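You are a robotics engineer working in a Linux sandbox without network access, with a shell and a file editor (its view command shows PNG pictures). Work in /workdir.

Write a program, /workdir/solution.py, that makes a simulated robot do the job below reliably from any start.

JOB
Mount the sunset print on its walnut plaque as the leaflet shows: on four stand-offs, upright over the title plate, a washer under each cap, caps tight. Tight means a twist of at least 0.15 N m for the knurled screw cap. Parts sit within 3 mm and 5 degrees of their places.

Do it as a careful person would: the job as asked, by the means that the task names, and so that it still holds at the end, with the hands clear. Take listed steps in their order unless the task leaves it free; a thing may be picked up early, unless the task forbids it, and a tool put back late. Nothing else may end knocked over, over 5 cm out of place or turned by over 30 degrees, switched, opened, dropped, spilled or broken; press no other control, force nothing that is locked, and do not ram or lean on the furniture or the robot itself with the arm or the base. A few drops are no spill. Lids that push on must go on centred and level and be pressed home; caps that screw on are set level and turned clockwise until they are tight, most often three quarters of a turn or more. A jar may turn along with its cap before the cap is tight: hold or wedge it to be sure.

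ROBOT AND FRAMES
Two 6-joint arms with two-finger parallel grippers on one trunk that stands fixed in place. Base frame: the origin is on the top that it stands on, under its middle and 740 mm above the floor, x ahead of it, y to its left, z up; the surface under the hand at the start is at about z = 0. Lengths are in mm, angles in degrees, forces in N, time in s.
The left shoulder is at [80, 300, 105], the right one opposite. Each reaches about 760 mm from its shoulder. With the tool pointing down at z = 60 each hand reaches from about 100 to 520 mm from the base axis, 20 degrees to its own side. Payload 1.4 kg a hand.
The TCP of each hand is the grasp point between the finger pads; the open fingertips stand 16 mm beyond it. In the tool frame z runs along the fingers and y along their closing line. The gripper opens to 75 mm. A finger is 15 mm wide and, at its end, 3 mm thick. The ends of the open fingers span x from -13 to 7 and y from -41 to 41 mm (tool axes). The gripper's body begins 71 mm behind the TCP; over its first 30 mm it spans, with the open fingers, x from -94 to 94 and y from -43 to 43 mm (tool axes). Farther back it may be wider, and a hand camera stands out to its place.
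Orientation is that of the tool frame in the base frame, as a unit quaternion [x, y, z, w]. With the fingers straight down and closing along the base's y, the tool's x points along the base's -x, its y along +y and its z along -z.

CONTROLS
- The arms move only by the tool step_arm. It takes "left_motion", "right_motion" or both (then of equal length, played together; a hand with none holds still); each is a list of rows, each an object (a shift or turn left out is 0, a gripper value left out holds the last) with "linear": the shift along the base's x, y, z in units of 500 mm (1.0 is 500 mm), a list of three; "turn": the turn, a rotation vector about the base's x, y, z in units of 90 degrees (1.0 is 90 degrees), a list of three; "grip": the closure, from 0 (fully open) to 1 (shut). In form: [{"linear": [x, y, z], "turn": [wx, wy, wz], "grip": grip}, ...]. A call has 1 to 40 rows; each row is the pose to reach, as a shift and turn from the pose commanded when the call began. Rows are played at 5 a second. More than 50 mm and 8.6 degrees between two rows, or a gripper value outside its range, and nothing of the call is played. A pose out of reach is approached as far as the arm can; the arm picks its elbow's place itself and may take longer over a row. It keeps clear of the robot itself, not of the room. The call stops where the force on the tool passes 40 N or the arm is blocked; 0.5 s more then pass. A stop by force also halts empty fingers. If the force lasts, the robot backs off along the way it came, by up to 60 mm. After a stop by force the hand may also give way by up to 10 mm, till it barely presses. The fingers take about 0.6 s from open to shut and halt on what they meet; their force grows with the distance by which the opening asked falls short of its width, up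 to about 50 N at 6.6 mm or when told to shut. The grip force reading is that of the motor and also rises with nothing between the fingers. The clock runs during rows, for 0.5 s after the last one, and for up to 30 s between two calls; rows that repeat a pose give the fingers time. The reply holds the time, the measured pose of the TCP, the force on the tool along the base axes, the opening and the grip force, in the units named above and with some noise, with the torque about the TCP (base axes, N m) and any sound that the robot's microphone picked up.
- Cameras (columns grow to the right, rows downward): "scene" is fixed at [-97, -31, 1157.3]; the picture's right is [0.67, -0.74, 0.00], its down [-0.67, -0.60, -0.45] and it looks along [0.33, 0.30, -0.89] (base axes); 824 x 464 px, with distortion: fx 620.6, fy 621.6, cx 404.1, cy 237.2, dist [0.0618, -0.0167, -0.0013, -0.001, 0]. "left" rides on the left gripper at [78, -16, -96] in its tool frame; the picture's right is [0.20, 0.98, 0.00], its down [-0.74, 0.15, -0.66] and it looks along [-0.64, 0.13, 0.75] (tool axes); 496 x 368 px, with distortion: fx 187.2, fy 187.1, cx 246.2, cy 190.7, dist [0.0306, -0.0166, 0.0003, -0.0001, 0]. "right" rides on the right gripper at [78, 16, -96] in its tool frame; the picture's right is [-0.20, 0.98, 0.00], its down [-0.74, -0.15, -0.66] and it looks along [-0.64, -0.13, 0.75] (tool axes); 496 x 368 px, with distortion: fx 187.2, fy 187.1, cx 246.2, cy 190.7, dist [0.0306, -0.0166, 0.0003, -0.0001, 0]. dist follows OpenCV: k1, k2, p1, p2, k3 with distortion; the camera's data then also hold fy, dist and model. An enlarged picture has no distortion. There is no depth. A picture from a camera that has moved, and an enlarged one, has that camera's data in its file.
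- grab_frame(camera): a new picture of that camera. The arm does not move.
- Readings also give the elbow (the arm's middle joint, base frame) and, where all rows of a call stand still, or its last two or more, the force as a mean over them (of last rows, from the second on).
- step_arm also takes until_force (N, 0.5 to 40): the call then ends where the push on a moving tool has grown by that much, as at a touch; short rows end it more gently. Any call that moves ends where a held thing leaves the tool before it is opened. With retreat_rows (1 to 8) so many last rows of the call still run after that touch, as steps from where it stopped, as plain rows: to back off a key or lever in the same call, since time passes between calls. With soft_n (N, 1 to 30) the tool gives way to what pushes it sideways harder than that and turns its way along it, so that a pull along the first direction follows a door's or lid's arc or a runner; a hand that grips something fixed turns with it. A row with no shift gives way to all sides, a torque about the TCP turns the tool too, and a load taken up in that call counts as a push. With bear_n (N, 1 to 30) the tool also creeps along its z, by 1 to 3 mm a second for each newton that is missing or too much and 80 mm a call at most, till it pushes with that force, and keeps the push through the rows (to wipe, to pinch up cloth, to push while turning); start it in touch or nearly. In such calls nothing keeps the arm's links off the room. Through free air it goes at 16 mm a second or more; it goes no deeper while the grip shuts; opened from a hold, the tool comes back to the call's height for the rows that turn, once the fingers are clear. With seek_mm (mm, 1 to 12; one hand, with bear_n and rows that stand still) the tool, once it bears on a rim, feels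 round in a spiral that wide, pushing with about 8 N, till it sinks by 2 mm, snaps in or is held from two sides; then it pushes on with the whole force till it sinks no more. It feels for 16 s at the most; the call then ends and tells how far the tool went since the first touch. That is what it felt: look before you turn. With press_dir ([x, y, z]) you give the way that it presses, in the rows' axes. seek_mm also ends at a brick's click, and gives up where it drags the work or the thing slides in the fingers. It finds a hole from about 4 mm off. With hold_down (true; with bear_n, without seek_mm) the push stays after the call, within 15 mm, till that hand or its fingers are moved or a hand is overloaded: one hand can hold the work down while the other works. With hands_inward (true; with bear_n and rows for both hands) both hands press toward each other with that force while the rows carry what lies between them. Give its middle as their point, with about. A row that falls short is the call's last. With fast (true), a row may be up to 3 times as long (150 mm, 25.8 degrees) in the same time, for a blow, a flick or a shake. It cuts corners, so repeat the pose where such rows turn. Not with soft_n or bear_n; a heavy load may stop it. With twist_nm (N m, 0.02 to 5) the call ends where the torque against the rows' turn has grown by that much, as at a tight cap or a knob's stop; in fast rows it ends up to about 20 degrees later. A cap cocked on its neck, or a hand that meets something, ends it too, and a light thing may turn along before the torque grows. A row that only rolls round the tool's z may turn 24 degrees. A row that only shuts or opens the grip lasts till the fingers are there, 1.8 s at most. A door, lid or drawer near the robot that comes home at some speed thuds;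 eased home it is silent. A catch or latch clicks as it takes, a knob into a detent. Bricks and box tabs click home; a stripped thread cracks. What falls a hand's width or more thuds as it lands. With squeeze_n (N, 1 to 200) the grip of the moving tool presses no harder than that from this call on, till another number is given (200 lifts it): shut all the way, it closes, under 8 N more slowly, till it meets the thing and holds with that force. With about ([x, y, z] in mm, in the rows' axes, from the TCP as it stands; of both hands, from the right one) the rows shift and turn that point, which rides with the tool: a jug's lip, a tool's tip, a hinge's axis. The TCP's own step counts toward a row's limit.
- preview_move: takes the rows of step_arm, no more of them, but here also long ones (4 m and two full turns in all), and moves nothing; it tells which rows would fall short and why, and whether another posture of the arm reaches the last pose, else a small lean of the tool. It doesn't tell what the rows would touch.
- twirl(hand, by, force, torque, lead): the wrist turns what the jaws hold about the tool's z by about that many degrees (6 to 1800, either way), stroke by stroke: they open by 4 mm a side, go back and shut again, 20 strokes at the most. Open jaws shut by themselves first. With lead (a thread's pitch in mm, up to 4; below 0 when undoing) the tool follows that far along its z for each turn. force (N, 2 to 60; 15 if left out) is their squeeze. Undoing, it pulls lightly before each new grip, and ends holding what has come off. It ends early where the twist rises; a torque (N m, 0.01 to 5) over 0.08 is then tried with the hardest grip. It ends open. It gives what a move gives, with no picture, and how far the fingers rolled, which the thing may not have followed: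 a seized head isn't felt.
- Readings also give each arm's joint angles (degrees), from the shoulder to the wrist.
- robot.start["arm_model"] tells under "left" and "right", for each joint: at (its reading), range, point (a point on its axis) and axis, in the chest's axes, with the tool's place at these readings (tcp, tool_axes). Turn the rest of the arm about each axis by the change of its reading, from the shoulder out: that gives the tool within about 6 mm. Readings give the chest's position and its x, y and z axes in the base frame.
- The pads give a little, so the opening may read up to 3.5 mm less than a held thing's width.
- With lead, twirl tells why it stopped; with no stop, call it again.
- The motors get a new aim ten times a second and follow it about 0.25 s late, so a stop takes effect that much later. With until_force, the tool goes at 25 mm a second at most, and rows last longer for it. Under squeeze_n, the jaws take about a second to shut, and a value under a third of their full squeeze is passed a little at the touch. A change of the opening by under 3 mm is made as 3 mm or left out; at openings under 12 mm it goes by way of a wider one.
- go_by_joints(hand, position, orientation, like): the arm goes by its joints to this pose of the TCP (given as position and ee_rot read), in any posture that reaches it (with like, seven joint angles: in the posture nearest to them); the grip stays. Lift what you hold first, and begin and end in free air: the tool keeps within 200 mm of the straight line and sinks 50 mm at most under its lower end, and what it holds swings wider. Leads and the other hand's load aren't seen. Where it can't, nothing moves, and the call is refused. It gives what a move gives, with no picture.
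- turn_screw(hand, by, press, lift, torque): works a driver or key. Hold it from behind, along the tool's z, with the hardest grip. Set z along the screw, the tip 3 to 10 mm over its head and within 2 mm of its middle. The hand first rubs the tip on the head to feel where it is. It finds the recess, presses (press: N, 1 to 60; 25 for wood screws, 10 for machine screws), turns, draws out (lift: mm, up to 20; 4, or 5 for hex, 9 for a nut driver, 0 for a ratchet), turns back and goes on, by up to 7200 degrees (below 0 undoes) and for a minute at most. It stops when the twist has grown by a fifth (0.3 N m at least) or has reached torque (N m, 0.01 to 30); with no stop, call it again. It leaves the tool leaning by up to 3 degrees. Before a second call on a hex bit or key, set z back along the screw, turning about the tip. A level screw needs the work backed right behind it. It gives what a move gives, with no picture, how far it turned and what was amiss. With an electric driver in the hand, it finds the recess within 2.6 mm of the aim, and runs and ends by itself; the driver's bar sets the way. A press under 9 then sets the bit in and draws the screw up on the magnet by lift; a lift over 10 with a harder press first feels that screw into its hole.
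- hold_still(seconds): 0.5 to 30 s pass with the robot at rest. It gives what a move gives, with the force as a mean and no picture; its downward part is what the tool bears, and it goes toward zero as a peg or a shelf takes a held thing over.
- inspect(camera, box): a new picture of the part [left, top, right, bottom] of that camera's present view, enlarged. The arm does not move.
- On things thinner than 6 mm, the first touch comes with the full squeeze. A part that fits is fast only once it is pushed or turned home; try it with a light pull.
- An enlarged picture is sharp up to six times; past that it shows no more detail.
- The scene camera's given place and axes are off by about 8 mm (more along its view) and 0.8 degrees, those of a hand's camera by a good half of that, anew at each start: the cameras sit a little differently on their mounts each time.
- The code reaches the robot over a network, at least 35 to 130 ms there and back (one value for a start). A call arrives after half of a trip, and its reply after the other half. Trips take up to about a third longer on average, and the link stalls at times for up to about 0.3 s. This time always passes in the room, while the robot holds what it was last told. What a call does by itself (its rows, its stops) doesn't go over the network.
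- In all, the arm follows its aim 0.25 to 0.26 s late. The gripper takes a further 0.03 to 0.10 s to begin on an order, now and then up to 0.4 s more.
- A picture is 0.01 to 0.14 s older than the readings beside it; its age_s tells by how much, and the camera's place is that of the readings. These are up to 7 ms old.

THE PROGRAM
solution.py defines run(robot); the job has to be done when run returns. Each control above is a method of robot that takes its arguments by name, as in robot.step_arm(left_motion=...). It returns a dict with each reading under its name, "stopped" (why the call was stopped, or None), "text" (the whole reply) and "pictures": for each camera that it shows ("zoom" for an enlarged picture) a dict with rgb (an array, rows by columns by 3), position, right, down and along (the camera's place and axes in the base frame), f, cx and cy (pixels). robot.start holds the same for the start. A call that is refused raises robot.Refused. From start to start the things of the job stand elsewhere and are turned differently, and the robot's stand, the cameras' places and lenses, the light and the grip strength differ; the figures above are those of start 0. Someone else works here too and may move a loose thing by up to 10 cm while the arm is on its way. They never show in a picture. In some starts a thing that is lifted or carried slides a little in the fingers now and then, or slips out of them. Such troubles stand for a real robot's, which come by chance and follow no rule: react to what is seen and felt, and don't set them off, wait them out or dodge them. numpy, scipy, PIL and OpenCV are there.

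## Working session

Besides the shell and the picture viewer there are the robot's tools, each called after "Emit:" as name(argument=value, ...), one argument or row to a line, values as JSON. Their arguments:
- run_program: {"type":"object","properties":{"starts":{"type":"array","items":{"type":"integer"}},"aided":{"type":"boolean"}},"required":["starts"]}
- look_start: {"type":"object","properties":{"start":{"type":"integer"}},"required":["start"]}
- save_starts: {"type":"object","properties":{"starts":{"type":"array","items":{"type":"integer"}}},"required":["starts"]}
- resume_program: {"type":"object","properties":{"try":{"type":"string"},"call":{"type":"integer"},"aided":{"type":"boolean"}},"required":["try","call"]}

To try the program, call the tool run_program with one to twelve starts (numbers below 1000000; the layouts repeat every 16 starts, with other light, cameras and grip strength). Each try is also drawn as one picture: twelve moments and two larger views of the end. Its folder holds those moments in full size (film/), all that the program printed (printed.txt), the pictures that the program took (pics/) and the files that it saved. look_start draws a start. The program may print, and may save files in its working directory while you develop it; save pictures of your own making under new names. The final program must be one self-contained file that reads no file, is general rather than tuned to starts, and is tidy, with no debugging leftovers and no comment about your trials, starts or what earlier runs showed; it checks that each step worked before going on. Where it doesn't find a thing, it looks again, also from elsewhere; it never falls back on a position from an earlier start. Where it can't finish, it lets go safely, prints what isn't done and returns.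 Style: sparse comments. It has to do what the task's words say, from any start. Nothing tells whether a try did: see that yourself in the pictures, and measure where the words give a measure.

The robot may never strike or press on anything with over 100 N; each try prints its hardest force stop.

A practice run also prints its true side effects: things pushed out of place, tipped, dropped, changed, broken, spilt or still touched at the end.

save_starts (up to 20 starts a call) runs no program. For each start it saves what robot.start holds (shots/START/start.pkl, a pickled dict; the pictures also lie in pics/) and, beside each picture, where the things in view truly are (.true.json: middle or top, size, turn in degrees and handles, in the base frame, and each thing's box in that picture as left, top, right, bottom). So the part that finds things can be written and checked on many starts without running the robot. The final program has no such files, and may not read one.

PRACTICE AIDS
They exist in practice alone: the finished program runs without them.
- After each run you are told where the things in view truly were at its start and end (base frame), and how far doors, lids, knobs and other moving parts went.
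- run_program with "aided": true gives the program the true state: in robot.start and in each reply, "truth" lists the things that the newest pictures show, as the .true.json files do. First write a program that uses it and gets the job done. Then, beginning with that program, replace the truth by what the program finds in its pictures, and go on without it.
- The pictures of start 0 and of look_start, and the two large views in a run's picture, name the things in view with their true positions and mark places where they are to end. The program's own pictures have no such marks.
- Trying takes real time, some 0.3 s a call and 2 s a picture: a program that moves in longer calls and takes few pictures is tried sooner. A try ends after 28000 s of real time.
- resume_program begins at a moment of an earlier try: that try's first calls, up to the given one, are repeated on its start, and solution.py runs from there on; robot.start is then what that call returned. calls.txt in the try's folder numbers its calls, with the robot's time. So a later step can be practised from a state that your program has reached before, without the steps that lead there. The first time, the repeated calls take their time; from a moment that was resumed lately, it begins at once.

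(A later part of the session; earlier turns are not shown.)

View /workdir/runs/025_start47/film.png

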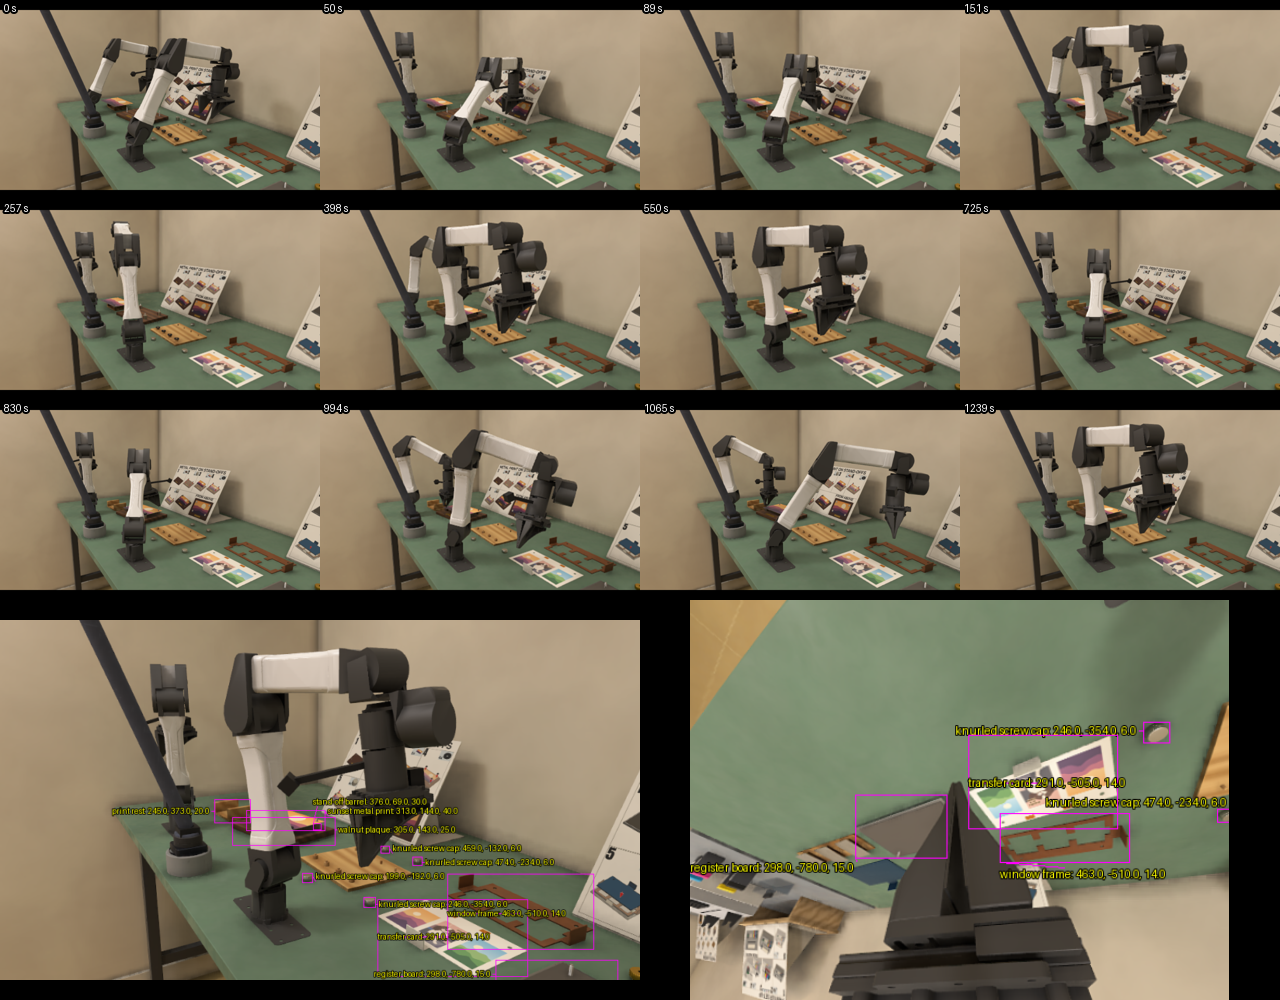

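```bash
cd /workdir && sed -n '1,6p;117,260p' runs/025_start47/dbg.txt | cut -c1-170
```

```text
== Survey call 0 cpu 1 real 0.0
  overhead 8.0 [ 325.73 -186.61  -89.81] (np.float64(0.77), 76)
  overhead 20.0 [290.64 111.26 -79.89] None
  overhead 41.0 [243.28 374.66 -82.7 ] (np.float64(0.73), 88)
  parts [('b', 401, -256, 1.1), ('b', 439, -26, 1.9), ('b', 449, -72, 1.9), ('c', 456, -132, 1.3), ('c', 471, -233, 1.1), ('w', 268, -161, 2.1), ('w', 268, -109, 1.5), ('
== Hardware call 23 cpu 7 real 0.9
== Hardware call 226 cpu 28 real 7.8
pick washer left [ 267.95 -109.01   18.5 ] 2.0 of 4
  seen washer 1.00 [-0.07 -1.2   0.84] [0.02 0.01 1.  ]
  shut 18.6 [-0.9   2.68 -3.51  0.13 -0.   -0.04] [-1.9  3.3 -0.1]
seat 3 270 -1.0
    plaque (np.float64(0.98), 175) [0.01 0.23 0.  ] [-0.11 -0.73  0.89 -0.03 -0.17 -0.2 ]
    held 0.87 0.87 [0.26 0.21 7.78] -0.9
    miss [-4.54  4.47 18.4 ]
    plaque (np.float64(0.98), 158) [-0.09 -0.19  0.  ] [ 0.22 -0.16  1.34 -0.04 -0.17 -0.12]
    held 0.94 0.94 [0.31 0.19 7.74] -1.0
    miss [0.69 0.6  5.57]
    plaque (np.float64(0.97), 155) [-0.14 -0.05  0.  ] [ 0.28 -0.12  1.32 -0.02 -0.18 -0.11]
    held 0.91 0.91 [0.33 0.2  7.73] -0.9
    miss [0.06 0.32 3.11]
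    plaque (np.float64(0.97), 148) [-0.01 -0.07  0.  ] [ 0.27 -0.07  1.42 -0.03 -0.21 -0.11]
    held 0.96 0.96 [0.35 0.16 7.64] -1.0
    miss [ 0.43 -0.07 -4.87]
  dip 5.1 [ 0.58 -0.32  4.87] [-0.46  1.46 -1.48  1.   -1.15 -1.17] [-2.1  1.2  1.9]
  check 0.87 59 z 40.7 [-0.7   1.92 -0.81  0.63  0.37  0.  ]
pick washer right [ 269.04 -213.09   18.5 ] 2.5 of 3
  seen washer 0.85 [-2.25  0.03  0.61] [-0.01  0.01  1.  ]
  shut 19.0 [-0.11 -0.62  1.04  0.14 -0.16  0.3 ] [-1.3 -1.2  0.2]
seat 1 120 -0.7
    plaque (np.float64(0.82), 133) [0.02 0.78 0.  ] [ 0.16 -2.23 -0.12 -0.09 -0.33 -0.22]
    held 0.80 0.80 [ 0.71 -0.31 12.37] -0.6
    miss [ 0.38 -5.66 17.85]
    plaque (np.float64(0.85), 126) [-0.09  0.15  0.  ] [ 0.44 -2.27 -0.21 -0.23 -0.35 -0.27]
    held 0.82 0.82 [ 0.78 -0.31 12.31] -0.7
    miss [ 0.85 -0.45  4.21]
    plaque (np.float64(0.85), 127) [0.1  0.19 0.  ] [ 0.4  -2.37 -0.25 -0.26 -0.34 -0.27]
    held 0.80 0.80 [ 0.77 -0.3  12.33] -0.7
    miss [ 0.22 -0.24  3.97]
    plaque (np.float64(0.84), 119) [-0.35  0.2   0.  ] [ 0.52 -2.43 -0.14 -0.27 -0.36 -0.28]
    held 0.82 0.82 [ 0.29 -0.41 13.02] -0.4
    miss [-0.02  0.22 -0.73]
  dip 0.2 [ 0.07 -0.12  0.73] [ 0.31  2.54 -1.2   0.5   0.6   0.73] [-0.4 -2.7  2.8]
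    plaque (np.float64(0.86), 93) [ 0.39 -0.5   0.  ] [-0.16 -1.23  0.32 -0.23 -0.17 -0.23]
    held 0.86 0.86 [-0.51 -0.5  13.92] 0.2
    miss [-1.38  2.58  2.66]
    plaque (np.float64(0.84), 110) [ 0.06 -0.02  0.  ] [-0.2  -1.16  0.25 -0.32 -0.17 -0.21]
    held 0.88 0.88 [-0.53 -0.5  13.93] 0.2
    miss [-0.35  0.24  5.38]
    plaque (np.float64(0.85), 100) [ 0.   -0.14  0.  ] [-0.19 -1.09  0.31 -0.31 -0.2  -0.22]
    held 0.76 0.76 [-0.12 -0.4  13.23] -0.0
    miss [ 0.29 -0.31 -3.17]
  dip 4.0 [-0.06  0.79  3.17] [-0.13  2.5  -1.33  0.24 -0.64  0.56] [ 0.3 -1.2  0.9]
    plaque (np.float64(0.84), 88) [-0.06 -0.09  0.  ] [-0.16 -1.04  0.29 -0.31 -0.2  -0.22]
    held 0.90 0.90 [ 0.06 -0.45 13.05] -0.0
    miss [ 0.88  0.13 -7.48]
  dip 7.6 [-0.29  1.08  7.48] [-0.11  2.28 -1.31  0.33 -0.63  0.56] [-1.7 -1.9  1.5]
  ~ 327 heard: thud
  check 0.90 61 z 42.3 [-0.1  -0.16  0.8   0.33  0.18 -0.  ]
pick washer right [ 267.95 -160.86   18.5 ] 3.4 of 2
  seen washer 0.93 [-3.23 -1.25  7.32] [0.01 0.   1.  ]
  seen washer 0.96 [0.38 0.91 0.56] [0.01 0.22 0.97]
  seen washer 0.87 [ 2.73  0.56 -6.69] [ 0.   -0.01  1.  ]
  shut 19.0 [-0.6  -1.1   0.41  0.09  0.07 -0.17] [-1.4 -2.4 -0.8]
seat 2 165 -12.5
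    plaque None [0. 0. 0.] [ 0.01 -0.83  0.22  0.03 -0.08  0.11]
search 1
SETBACK the plaque is not where it was ['step', 'seat', 'sight', 'sight']
seat 2 165 -12.5
    plaque None [0. 0. 0.] [ 0.01 -0.01  0.    0.   -0.01 -0.  ]
search 2
SETBACK the plaque is not where it was ['step', 'seat', 'sight', 'sight']
seat 2 165 -12.5
    plaque None [0. 0. 0.] [ 0.05 -0.01  0.01  0.01 -0.02  0.  ]
search 3
SETBACK the plaque is not where it was ['step', 'seat', 'sight', 'sight']
set down [ 154.   -100.      6.83] 0.0
pick washer left [422.21 234.97   1.5 ] 3.0 of 3
  seen washer 1.00 [ 1.44 -0.17 -0.64] [0. 0. 1.]
SETBACK a part cannot be grasped ['step', 'pick']
pick washer right [ 266.9  -262.68   18.5 ] 3.4 of 3
  seen washer 0.94 [-0.73 -2.63  1.62] [-0.   -0.01  1.  ]
  seen washer 0.97 [ 0.64  0.12 -0.41] [-0. -0.  1.]
  shut 19.8 [-0.39 -0.79 -0.02 -0.06  0.26  0.24] [0.4 0.4 3.1]
seat 2 165 -12.3
    plaque None [0. 0. 0.] [ 0.18 -0.39 -0.    0.03 -0.05  0.05]
search 4
SETBACK the plaque is not where it was ['step', 'seat', 'sight', 'sight']
seat 2 165 -12.3
    plaque None [0. 0. 0.] [ 0.   -0.01  0.    0.   -0.   -0.  ]
search 5
SETBACK the plaque is not where it was ['step', 'seat', 'sight', 'sight']
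seat 2 165 -12.3
    plaque None [0. 0. 0.] [ 0.05  0.   -0.01  0.01 -0.02 -0.  ]
search 6
SETBACK the plaque is not where it was ['step', 'seat', 'sight', 'sight']
set down [170.   -20.     7.25] 0.0
pick washer left [170.1  -20.69   1.5 ] 2.9 of 3
  seen washer 0.94 [2.11 2.09 1.83] [-0.01  0.01  1.  ]
  shut 19.7 [-2.28  1.01  0.16  0.31  0.45 -0.04] [-1.5  3.8  1.9]
seat 0 270 -1.4
    plaque (np.float64(0.68), 113) [0.35 0.07 0.  ] [-1.73 -0.22  0.04  0.06 -0.8  -0.08]
    held 0.86 0.86 [-3.93  0.48 13.37] -1.3
    miss [-7.07  3.2  17.42]
    plaque (np.float64(0.56), 75) [-0.29 -0.14  0.  ] [-1.07 -0.01  0.5   0.12 -0.87 -0.13]
    held 0.90 0.90 [-3.88  0.47 13.34] -1.3
    miss [0.72 0.55 5.3 ]
    plaque (np.float64(0.58), 78) [-0.11 -0.03  0.  ] [-0.98 -0.01  0.64  0.13 -0.86 -0.14]
    held 0.92 0.92 [-3.89  0.47 13.35] -1.2
    miss [0.09 0.21 4.66]
    plaque None [0. 0. 0.] [-0.97 -0.01  0.63  0.13 -0.84 -0.14]
search 7
SETBACK the plaque is not where it was ['step', 'seat', 'thread', 'sight', 'sight']
seat 0 270 -1.2
    plaque (np.float64(0.59), 86) [-0.03 -0.28  0.  ] [-0.19  0.99  0.78  0.01 -0.19 -0.17]
    held 0.84 0.84 [-3.95  0.46 13.26] -1.3
    miss [-6.58  6.51 17.14]
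    plaque (np.float64(0.56), 75) [0.04 0.01 0.  ] [-0.29  0.85  1.02  0.09 -0.27 -0.15]
    held 0.96 0.96 [-3.92  0.5  13.19] -1.3
    miss [-0.2   0.06  5.14]
    plaque None [0. 0. 0.] [-0.29  0.83  1.    0.09 -0.26 -0.14]
search 8
SETBACK the plaque is not where it was ['step', 'seat', 'thread', 'sight', 'sight']
seat 0 270 -1.3
    plaque (np.float64(0.6), 94) [ 0.05 -0.24  0.  ] [-0.39  0.65  0.71 -0.02 -0.17 -0.11]
    held 0.84 0.84 [-4.25  0.55 13.59] -1.0
    miss [-6.41  6.   17.84]
    plaque None [0. 0. 0.] [-0.33  0.55  0.61 -0.02 -0.15 -0.1 ]
search 9
SETBACK the plaque is not where it was ['step', 'seat', 'sight', 'sight']
set down [ 90.   540.     3.92] 0.0
pick washer left [ 89.04 540.93   1.5 ] 1.9 of 3
  seen washer 0.88 [0.02 0.23 3.35] [-0.01 -0.    1.  ]
  shut 19.8 [-0.98  2.17  3.16  0.49  0.55 -0.47] [ 1.4 -2.6 12.9]
seat 0 270 -1.4
    plaque (np.float64(0.62), 102) [ 0.09 -0.13  0.  ] [-0.64  0.41  0.75  0.04 -0.22 -0.15]
    held 0.83 0.83 [-2.25  0.67 14.42] -1.2
    miss [-5.14  4.82 17.88]
    plaque (np.float64(0.59), 88) [-0.08 -0.07  0.  ] [-0.44  0.51  0.98  0.06 -0.26 -0.14]
    held 0.83 0.94 [-1.29  0.46 12.99] 1.0
    miss [0.06 1.49 7.39]
    plaque (np.float64(0.55), 75) [-0.12  0.02  0.  ] [-0.3   0.4   1.09  0.1  -0.3  -0.15]
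    held 0.88 0.88 [-1.31  0.46 13.03] 0.8
    miss [0.19 0.3  5.17]
    plaque None [0. 0. 0.] [-0.3   0.39  1.07  0.09 -0.3  -0.15]
search 10
SETBACK the plaque is not where it was ['step', 'seat', 'thread', 'sight', 'sight']
Not done: the washers, the caps (the plaque is not where it was).
set down [ 90.   540.     4.56] 0.0
END 749 30.2 min cpu 106
```

```bash
cd /workdir && cat src/find.py src/belief.py; cat t2.py; cat show.py
```

```text
class Map:
    """A grid over the table."""

    def __init__(self, step, x=(-40, 760), y=(-800, 1200)):
        self.step, self.origin = step, vec(x[0], y[0])
        self.xy = np.stack(np.meshgrid(np.arange(*x, step), np.arange(*y, step), indexing='ij'), -1)

    def seen(self, view, z):
        """The picture laid on the level z, and how well each cell is seen."""
        P = np.dstack([self.xy, np.full(self.xy.shape[:2], z)])
        px, way = view.project(P), unit(view.T[:3, 3] - P)
        blur = max(.5, .35 * self.step * view.f[0] / 300)
        return sample(cv2.GaussianBlur(view.img, (0, 0), blur), px), view.clear(px) * soft(way[..., 2], .3, 1.) ** 2

    def evidence(self, views, z, tests):
        total, weight = np.zeros((len(tests),) + self.xy.shape[:2]), .02
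        for view in views:
            c, w = self.seen(view, z)
            total += [(2 * test(c) - 1) * w for test in tests]
            weight = weight + w
        return dict(zip(tests, (total / weight).astype(np.float32)))

    def read(self, values, P):
        at = (P[..., :2] - self.origin) / self.step
        return ndimage.map_coordinates(values, np.moveaxis(at, -1, 0), order=1, mode='nearest')


def within(P, size, grow=0.):
    return (np.abs(P[..., :2]) < size[:2] + grow).all(-1)


def plaque_pattern(P, mounted):
    inner, title = within(P, PLAQUE, -6), within(P - (0, -74.7, 0), vec(40., 9.))
    sheet = within(P - SEAT, PRINT, 4) & mounted
    return {is_walnut: inner * ~title * ~sheet - 1. * (within(P, PLAQUE, 26) & ~within(P, PLAQUE, 8)),
            is_sky: 4. * title + sheet * (P[..., 1] > 20), is_hills: 1. * sheet * (P[..., 1] < 0)}


def board_pattern(P):
    return {is_pine: within(P, BOARD, -6) - 1. * (within(P, BOARD, 26) & ~within(P, BOARD, 8))}


def print_pattern(P):
    inner, outer = within(P, PRINT, -5), within(P, PRINT, 24) & ~within(P, PRINT, 8)
    return {is_hills: inner * (P[..., 1] < -10) - .5 * outer, is_sky: inner * (P[..., 1] > 10) - .5 * outer,
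            is_table: .4 * outer}


def overlay(values, kernel):
    return cv2.filter2D(values, -1, kernel.astype(np.float32), borderType=cv2.BORDER_CONSTANT)


def matches(views, pattern, z, yaws=None, count=3):
    """The likeliest places (x, y, yaw) of a pattern of colours, with their scores."""
    grid, patch = Map(8), Map(8, (-184, 185), (-184, 185))
    P = np.dstack([patch.xy, 0 * patch.xy[..., 0]])
    maps = grid.evidence(views, z, list(pattern(P)))
    yaws, scores = np.arange(-180, 180, 8) if yaws is None else yaws, []
    for yaw in yaws:
        kernels = pattern(P @ rz(yaw))
        scores.append(sum(1.6 * overlay(maps[t], k) - .6 * overlay(np.abs(maps[t]), np.abs(k)) for t, k in kernels.items())
                      / sum(np.abs(k).sum() for k in kernels.values()))
    scores, out = np.array(scores), []
    for _ in range(count):
        k, i, j = np.unravel_index(scores.argmax(), scores.shape)
        out.append((vec(*grid.xy[i, j], yaws[k]), scores[k, i, j]))
        near = np.linalg.norm(grid.xy - grid.xy[i, j], axis=-1) < 70
        scores[(np.abs(wrap(yaws - yaws[k])) < 50)[:, None, None] & near] = -1
    return out


class Thing:
    """A large flat thing whose place the belief keeps."""

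    def __init__(self, belief, model, pattern, z, top):
        self.belief, self.model, self.pattern, self.z, self.top = belief, model, pattern, z, top
        self.uses = self.at = belief.add(np.zeros(3), np.ones(3))
        self.known = False

    def pose(self, x=None):
        px, py, yaw = (self.belief.x if x is None else x)[self.at]
        return pose(rz(yaw), (px, py, self.z))

    def measure(self, view, close=None, start=None):
        """Fits the thing in this picture and in an enlarged one from the same place."""
        source, belief = view.source, self.belief
        source.place(view)
        eye, T0, at = view.T, self.pose(), np.union1d(source.at, self.uses)

        def appears(x):
            return eye @ inv(source.camera(view, x)) @ self.pose(x)

        way = gap(T0, eye)[:3]
        swing = np.block([[np.eye(3), np.cross(np.eye(3), way).T * np.pi / 180], [np.zeros((3, 3)), np.eye(3)]])
        play = swing * source.shake(view) ** 2 @ swing.T + np.pad(np.outer(way, way), (0, 3)) * .0015 ** 2
        cov = belief.spread(lambda x: gap(appears(x), T0), at) + play
        wide = 2.5 * Fit(T0, cov).spread(vec(80., 60., 0.)) * view.f[0] / max(eye[2, 3] - self.top, .6 * np.linalg.norm(way))
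        fit = track([view], self.model, T0, cov, [r for r in (32, 20, 12, 7) if r < 1.6 * wide] + [4, 2], start)
        if close is not None:
            close.T = view.T
            fit = track([view, close], self.model, T0, cov, (5, 3, 2), fit.T)
        fit.view, fit.appears, fit.play, fit.at = view, appears, play, at
        return fit

    def shown(self, view):
        """How many points of its edges this picture should show, those seen aslant counting less."""
        rim = app(self.pose(), np.concatenate([e.P for e in self.model(app(inv(self.pose()), view.T[:3, 3]), None)]))
        return (view.clear(view.project(rim)) * unit(view.T[:3, 3] - rim)[:, 2]).sum()

    def accept(self, fit, share=.55):
        """Learns from a fit, unless it is poor or too far from what is believed."""
        if fit.hits() < 30 or fit.share() < share:
            return False
        blur = np.linalg.inv(fit.info + 1e-6 * np.eye(6))
        return self.belief.learn(lambda x: gap(fit.appears(x), fit.T) - blur @ fit.pull, fit.at, blur + fit.play, 40.) < 40.

    def watch(self, view, close=None):
        """Learns from this picture if it shows the thing. Gives the fit or None."""
        fit = self.measure(view, close)
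        return fit if self.accept(fit) else None

    def find(self, views):
        """Searches these pictures for the thing. Once known, it is not expected to have turned far."""
        belief, best = self.belief, None
        saved, yaw = (belief.x.copy(), belief.P.copy()), belief.x[self.at[2]]
        for view in views:
            view.source.place(view)
        for place, score in matches(views, self.pattern, self.top, np.arange(-44, 45, 8) + yaw if self.known else None):
            if score < .25:
                break
            belief.reset(self.at, place, (15., 15., 8.))
            for view in sorted(views, key=self.shown, reverse=True)[:2]:
                fit = self.measure(view)
                fit.worth = fit.hits() * fit.share() ** 2 * score
                sure = fit.share() > .6 and fit.hits() > 50 and fit.spread(vec(80., 60., 0.)) < 4
                if sure and (best is None or fit.worth > best[0].worth):
                    best = fit, place
        if best:
            belief.reset(self.at, best[1], (40., 40., 20.))
        if best is None or not self.accept(best[0]):
            belief.x, belief.P = saved
            return False
        self.known = True
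        for view in views:
            if view is not best[0].view:
                self.watch(view)
        return True


class Belief:
    """Kalman filter over the arms' errors and the places of the large things."""

    def __init__(self):
        self.x, self.P = np.zeros(0), np.zeros((0, 0))

    def add(self, mean, sigma):
        n = len(self.x)
        self.x = np.r_[self.x, np.zeros(len(mean))]
        self.P = np.pad(self.P, (0, len(mean)))
        at = np.arange(n, len(self.x))
        self.reset(at, mean, sigma)
        return at

    def reset(self, at, mean, sigma):
        self.x[at] = mean
        self.P[at, :] = self.P[:, at] = 0
        self.P[at, at] = np.square(sigma)

    def loosen(self, at, sigma):
        self.P[at, at] += np.square(sigma)

    def fade(self, at, kept, sigma):
        """Lets errors of size sigma give way to new ones."""
        self.x[at] *= kept
        self.P[at, :] *= kept
        self.P[:, at] *= kept
        self.loosen(at, sigma * math.sqrt(1 - kept ** 2))

    def slope(self, f, at, x):
        y = f(x)
        J = np.zeros((len(y), len(x)))
        for i in at:
            J[:, i] = (f(x + .01 * (np.arange(len(x)) == i)) - y) / .01
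        return y, J

    def spread(self, f, at):
        J = self.slope(f, at, self.x)[1]
        return J @ self.P @ J.T

    def learn(self, f, at, noise, gate=np.inf):
        """Takes in that f(state) is zero within noise, unless that is too unlikely."""
        x = self.x
        for _ in range(3):
            y, J = self.slope(f, at, x)
            y += J @ (self.x - x)
            S = np.linalg.inv(J @ self.P @ J.T + noise)
            K = self.P @ J.T @ S
            x, last = self.x - K @ y, x
            if np.abs(x - last).max() < .5:
                break
        surprise = y @ S @ y
        if surprise < gate:
            A = np.eye(len(x)) - K @ J
            self.x, self.P = x, A @ self.P @ A.T + K @ noise @ K.T
        return surprise
exec(open('dev.py').read())
import sys
run=sys.argv[1];a0,a1=int(sys.argv[2]),int(sys.argv[3])
L=pickle.load(open('runs/'+run+'/log.pkl','rb'));st=L[0]['out']
ch={s:Chain(s,st['arm_model'][s],st['chest position'][2]) for s in('left','right')}
cmd={s:ch[s].fk(ch[s].angles(st[s+'_joint angles'])) for s in ch}
for n,e in enumerate(L):
    if e['name']!='step_arm' or not e['out']: continue
    for s in ch:
        if s+'_motion' in e['args']:
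            w={'linear':[0,0,0],'turn':[0,0,0],**e['args'][s+'_motion'][-1]};cmd[s]=moved(cmd[s],np.r_[vec(*w['linear'])*500,vec(*w['turn'])*90]);q=ch[s].angles(e['out'][s+'_joint angles']);a=ch[s].ik(cmd[s])
            if a0<=n<=a1: print(n,s[0],len(e['args'][s+'_motion']),'step',(vec(*w['linear'])*500).round(1),(vec(*w['turn'])*90).round(1),w.get('grip') and round(w['grip'],2),'cmd-q',None if a is None else (a-q).round(1),'q',q.round(1),'F',e['out'][s+'_wrist_force'],'w',e['out'][s+'_width'],e['out']['stopped'],'OOR' if 'reach' in e['out']['text'] else '')
            if e['out']['stopped']: cmd[s]=ch[s].fk(q)
import sys
exec(open('/workdir/dev.py').read())
def keep(run): return pickle.load(open(f'/workdir/runs/{run}/keep.pkl','rb'))[0]
def pic(k,z=1.5):
    v=unstash(k);t=k['tag']
    K={'barrel':BARREL,'washer':WASHER,'cap':CAP}
    im=None
    if t in('examine','check','cap'): im=draw(v,k['T'],K[k['kind']].model,z)
    if t=='sight':
        im=draw(v,k['plaque'],lambda e,w:plaque_model(e,w,k['stack'],k['mounted']),z) if k['plaque'] is not None else draw(v,np.eye(4),lambda e,w:[],z)
        w=v.bare();w.T=k['lens'];im=draw(w,k['H'],K[k['kind']].model,z,im,(0,0,255))
    if t=='lost': im=draw(v,k['plaque'],lambda e,w:plaque_model(e,w,k['stack'],k['mounted']),z)
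    if t in('sheet','seated'):
        im=draw(v,k['P'],print_model,z)
        if k['plaque'] is not None: im=draw(v,k['plaque'],lambda e,w:plaque_model(e,w,k['stack'],False),z,im,(0,0,255))
    if im is None: im=draw(v,np.eye(4),lambda e,w:[],z)
    return im
if __name__=='__main__':
    Ks=[k for k in keep(sys.argv[1]) if k['tag'] in sys.argv[2].split(',')]
    print([(i,k['call']) for i,k in enumerate(Ks)])
    if len(sys.argv)>3:
        idx=eval('np.r_['+sys.argv[3]+']');cols=int(sys.argv[4]) if len(sys.argv)>4 else 3
        tile([pic(Ks[i]) for i in idx],cols,'/workdir/v/a.png',1700,[f"{i} {Ks[i]['tag']} {Ks[i]['call']}" for i in idx])
```

```bash
cd /workdir && python3 show.py 025_start47 lost 0,3,6,7 2; python3 t2.py 025_start47 150 163 | cut -c1-260; cat src/things.py
```

```text
[(0, 348), (1, 374), (2, 396), (3, 449), (4, 475), (5, 497), (6, 564), (7, 602), (8, 637), (9, 709)]
150 r 3 step [0. 0. 0.] [0. 0. 0.] 0.71 cmd-q [ 0.3 -1.9  0.8 -1.  -0.5 -0.4] q [ 60.4  33.9 100.4 -23.7  18.5  72.2] F [3.2, 4.4, -2.1] w 22.1 None 
153 r 7 step [ -2.3   0.8 -74.7] [-2.   3.4 -0.4] None cmd-q [ 0.4  1.1  1.1 -1.1 -0.3  1. ] q [ 60.5  39.9 102.8 -32.6  18.4  73. ] F [0.7, 0.0, 1.6] w 22.1 None 
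154 r 3 step [ -2.5  -4.5 -10.5] [-2.7  1.5  0. ] None cmd-q [ 0.4  1.1  1.1  1.9 -0.4  0.7] q [ 60.5  39.9 102.8 -32.6  18.5  73.3] F [0.7, -0.3, 2.8] w 21.8 None 
155 r 3 step [-0.2 -0.4 -0.9] [-0.2  0.1 -0. ] None cmd-q [ 0.4  1.1  1.1  2.2 -0.4  0.7] q [ 60.5  39.9 102.8 -32.6  18.5  73.3] F [1.4, -1.8, 2.7] w 21.8 None 
156 r 3 step [-0.2 -0.4 -0.9] [-0.2  0.1 -0. ] None cmd-q [ 0.4  1.1  1.1  2.4 -0.4  0.7] q [ 60.5  39.9 102.8 -32.5  18.5  73.3] F [0.5, -0.7, 3.3] w 21.8 None 
157 r 3 step [-0.2 -0.4 -0.8] [-0.2  0.1  0. ] None cmd-q [ 0.4  1.1  1.1  2.7 -0.4  0.7] q [ 60.5  39.9 102.8 -32.6  18.5  73.3] F [0.6, -1.1, 3.0] w 21.8 None 
158 r 3 step [-0.2 -0.4 -0.8] [-0.2  0.1 -0. ] None cmd-q [ 0.4  1.1  1.1  2.9 -0.4  0.7] q [ 60.5  39.9 102.8 -32.6  18.5  73.3] F [-0.2, -0.5, 3.7] w 21.8 None 
159 r 5 step [ 1.8 39.4 16.8] [ 2.6 -1.5 -0.2] None cmd-q [ 2.   3.6 -4.7  2.3 -1.9  0.8] q [ 61.1  41.7  98.5 -29.5  17.8  74. ] F [1.0, 2.7, 0.7] w 21.9 stopped in row 4 (right hand): the force on the tool passed its limit at 40 N (the readings are from afte
160 r 3 step [0. 0. 0.] [0. 0. 0.] 0.71 cmd-q [ 0. -0.  0.  0.  0.  0.] q [ 61.1  41.7  98.5 -29.5  17.8  74. ] F [1.7, 2.7, 0.1] w 21.9 None 
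161 r 5 step [ -8.8  18.8 -13.3] [-1.4  0.   0.3] None cmd-q [ 0.9  2.5 -2.5  1.5 -0.6 -0. ] q [ 62.2  42.9  96.2 -28.7  16.6  74. ] F [-3.6, -8.6, 4.1] w 22.1 None 
162 r 3 step [-0. -0. -0.] [-0.  0. -0.] None cmd-q [ 0.9  2.5 -2.4  1.5 -0.5 -0. ] q [ 62.2  42.9  96.1 -28.7  16.5  74. ] F [-3.3, -8.7, 3.1] w 22.1 None 
163 r 3 step [-0.9  1.9 -1.7] [-0.1  0.   0.2] None cmd-q [ 1.   2.7 -2.6  1.6 -0.4 -0. ] q [ 62.3  43.2  95.8 -28.7  16.4  74. ] F [-4.5, -9.5, 3.9] w 21.9 None 


def warmth(c):
    return (c[..., 0] - c[..., 1]) / (c[..., 0] + c[..., 1] + 8.)


def light(c):
    return np.log(c.mean(-1) + 10.)


def tint(c):
    """Redness, blueness and brightness of a colour, each against the table's."""
    r, g, b = np.moveaxis(np.log((c + 4.) / (TABLE + 4.).astype(np.float32)), -1, 0)
    return r - g, b - g, g


def is_table(c):
    red, blue, lit = tint(c)
    return soft(red, .12, .06) * soft(red, -.25, -.15) * soft(blue, .2, .12) * soft(blue, -.22, -.12) * soft(lit, .55, .4)


def is_walnut(c):
    red, blue, lit = tint(c)
    return soft(red, .24, .3) * soft(red, .62, .54) * soft(blue, -.19, -.11) * soft(blue, .25, .16) * soft(lit, .25, .05)


def is_pine(c):
    red, blue, lit = tint(c)
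    return soft(red, .2, .3) * soft(red, .62, .54) * soft(blue, -.06, -.14) * soft(lit, -.35, -.15)


def is_hills(c):
    red, blue, _ = tint(c)
    return soft(red, .25, .35) * soft(blue, .17, .28)


def is_sky(c):
    red, blue, lit = tint(c)
    return np.maximum(soft(np.maximum(red, lit - .15), .15, .25) * soft(blue, -.04, -.13) * soft(lit, -.1, .1), .7 * soft(lit, .45, .6))


def is_steel(c):
    red, blue, lit = tint(c)
    return soft(red, .05, .11) * soft(red, .4, .32) * soft(blue, -.13, -.06) * soft(blue, .45, .35) * soft(lit, -.55, -.3)


def is_black(c):
    red, blue, lit = tint(c)
    return soft(lit, -.2, -.45) * soft(red, .42, .34) * soft(blue, -.1, 0.) * soft(red, .06, .12)


def differ(a, b):
    return soft(np.linalg.norm(np.log((a + 10.) / (b + 10.)), axis=-1), .06, .25)


def walnut_edge(a, b):
    return soft(warmth(a) - warmth(b), .05, .15) * soft(warmth(b), .03, -.02) * soft(warmth(a), .03, .1)


def foot_edge(a, b):
    return soft(warmth(a) - warmth(b), .04, .12) * soft(warmth(b), .06, .01) * soft(warmth(a), .03, .1)


def title_edge(a, b):
    yellow = tint(b)[1] - tint(a)[1]
    return (soft(light(a) - light(b), .15, .45) * soft(warmth(b), .03, .1)
            * soft(np.maximum(yellow / 2, (light(a) - light(b)) / 4 - .05), .05, .2))


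def stud_edge(a, b):
    return soft(warmth(b) - warmth(a), .02, .1) * soft(warmth(b), .05, .1) * soft(light(a) - light(b), -.3, .2)


def proud_edge(a, b):
    return differ(a, b) * soft(np.linalg.norm(np.subtract(tint(a)[:2], np.reshape((.2, .12), (2, 1, 1))), axis=0), .35, .2)


def pine_edge(a, b):
    return soft(warmth(a) - warmth(b), .04, .12) * soft(warmth(b), .05, 0.) * soft(light(a) - light(b), -.2, .1)


def print_edge(a, b):
    inner = np.maximum(is_hills(a), is_sky(a))
    return inner * differ(a, b) * soft(inner - np.maximum(is_hills(b), is_sky(b)), .1, .5)


def bore_edge(a, b):
    return differ(a, b) * np.maximum(is_hills(b), is_sky(b))


def finger_edge(a, b):
    return soft(light(b) - light(a), .1, .35) * soft(a.max(-1), 105, 80) * soft(np.abs(tint(a)[0] - .2), .2, .12)


PLAQUE, BOARD, PRINT = vec(121.92, 91.44, 20.), vec(105., 85., 8.), vec(101.6, 63.5, 41.)
STUDS = corners(86.36, 48.26, 50.3, 8.7)
HOLES = corners(86.36, 48.26, 0.)
REST, SEAT, NUDGE = vec(60., 40., 40.), vec(0., 8.7, 40.), vec(.3, .3, .1)


def slab(eye, size, top_test, r=0.):
    out = []
    for (a, b), (c, d) in zip(sides(corners(*(size - r))), sides(corners(*size[:2], 0.))):
        facing = unit(np.cross(b - a, UP)) @ unit(eye - (a + b) / 2)
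        if facing < 0:
            out.append(line(a, b, top_test, 4, 3, r=r))
        elif facing > .15:
            out.append(line(c, d, foot_edge, 8, 6, sigma=.8))
    return out


def stud_edges(eye, top, low, test):
    foot, toward = vec(*top[:2], low), circle(16) @ unit((eye - top) * [1, 1, 0])
    out = [line(foot, top, test, 1.5, 2., r=2.9), line(top, foot, test, 1.5, 2., r=2.9),
           ring(top, 2.1, test, 16).only(toward < -.7)]
    return out + [ring(foot, 2.9, test, 16).only(toward > .3)] * int(low == PLAQUE[2])


def plaque_model(eye, view, stack, mounted):
    """stack: the height up to which each stud is hidden. The print has too much play on the studs to count."""
    out = slab(eye, PLAQUE, walnut_edge, 3.) + [line(a, b, title_edge, 3, 2) for a, b in sides(corners(40., 9., 20.3, -74.7))]
    if mounted:
        out = [e.only(~within(e.P + (eye - e.P) * (SEAT[2] - e.P[:, 2:]) / (eye[2] - e.P[:, 2:]) - SEAT, PRINT, 3)) for e in out]
    for top, z in zip(STUDS, stack):
        if z < 45:
            out += stud_edges(eye, top, z, proud_edge if mounted else stud_edge)
        for kind, middle in ((WASHER, 41.5), (CAP, 49.)):
            if z == middle + kind.height / 2:
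                middle = vec(*top[:2], middle)
                out += [Edges(e.P + middle, e.D, e.test, e.r, .6) for e in kind.model(eye - middle, view) if e.test is not flank_edge]
    return out


def board_model(eye, view):
    return slab(eye, BOARD, pine_edge)


def print_model(eye, view):
    rim = [line(a, b, print_edge, 4, 3) for a, b in sides(corners(*PRINT[:2], 0.))]
    return rim + [ring(c, 4., bore_edge, 12, sigma=.5) for c in HOLES
                  if view and view.f[0] * (eye - c)[2] > .9 * (eye - c) @ (eye - c)]


def finger_model(eye, view):
    """The outline of both fingers in the tool frame."""
    out, half = [], view.width / 2
    for s in (-1, 1):
        outer = [(7 - .06 * z, s * (half + t), z) for z, t in ((11, 2.65), (-15, 6.3), (-21, 8.6), (-40, 15.8))]
        runs = [(a, b, vec(0, s, 0), 1.5) for a, b in zip(outer, outer[1:])]
        runs.append(((4.6, s * (half + .9), 16), (4.6, s * (half + 1.7), 16), UP, .25))
        if half > 30:
            far = [(x, s * (half + .45), z) for x, z in ((-14.6, 8), (-26, -8), (-35.6, -24))]
            runs += [(a, b, vec(0, -s, 0), 1.5) for a, b in zip(far, far[1:])]
            runs.append(((-4, s * (half + .45), 16.4), (1, s * (half + .45), 16.4), vec(0, -s, 0), 1.))
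        for a, b, outward, step in runs:
            if np.cross(np.subtract(b, a), eye - a) @ outward < 0:
                a, b = b, a
            out.append(line(a, b, finger_edge, step, sigma=.4))
    return out


def hand_hulls(width):
    """Convex pieces of the gripper in the tool frame."""
    out = [np.r_[corners(49., 46., -64.), corners(49., 46., -100.)] - (45., 0, 0)]
    for s in (-1, 1):
        cuts = [[(x, s * (width / 2 + y), z) for x in span for y in (0, t)]
                for z, span, t in ((16.5, (-7, 6), 2.7), (-15, (-31, 8), 6.5), (-66, (-66, 13), 27))]
        out += [vec(*cuts[0], *cuts[1]), vec(*cuts[1], *cuts[2])]
    return out
```

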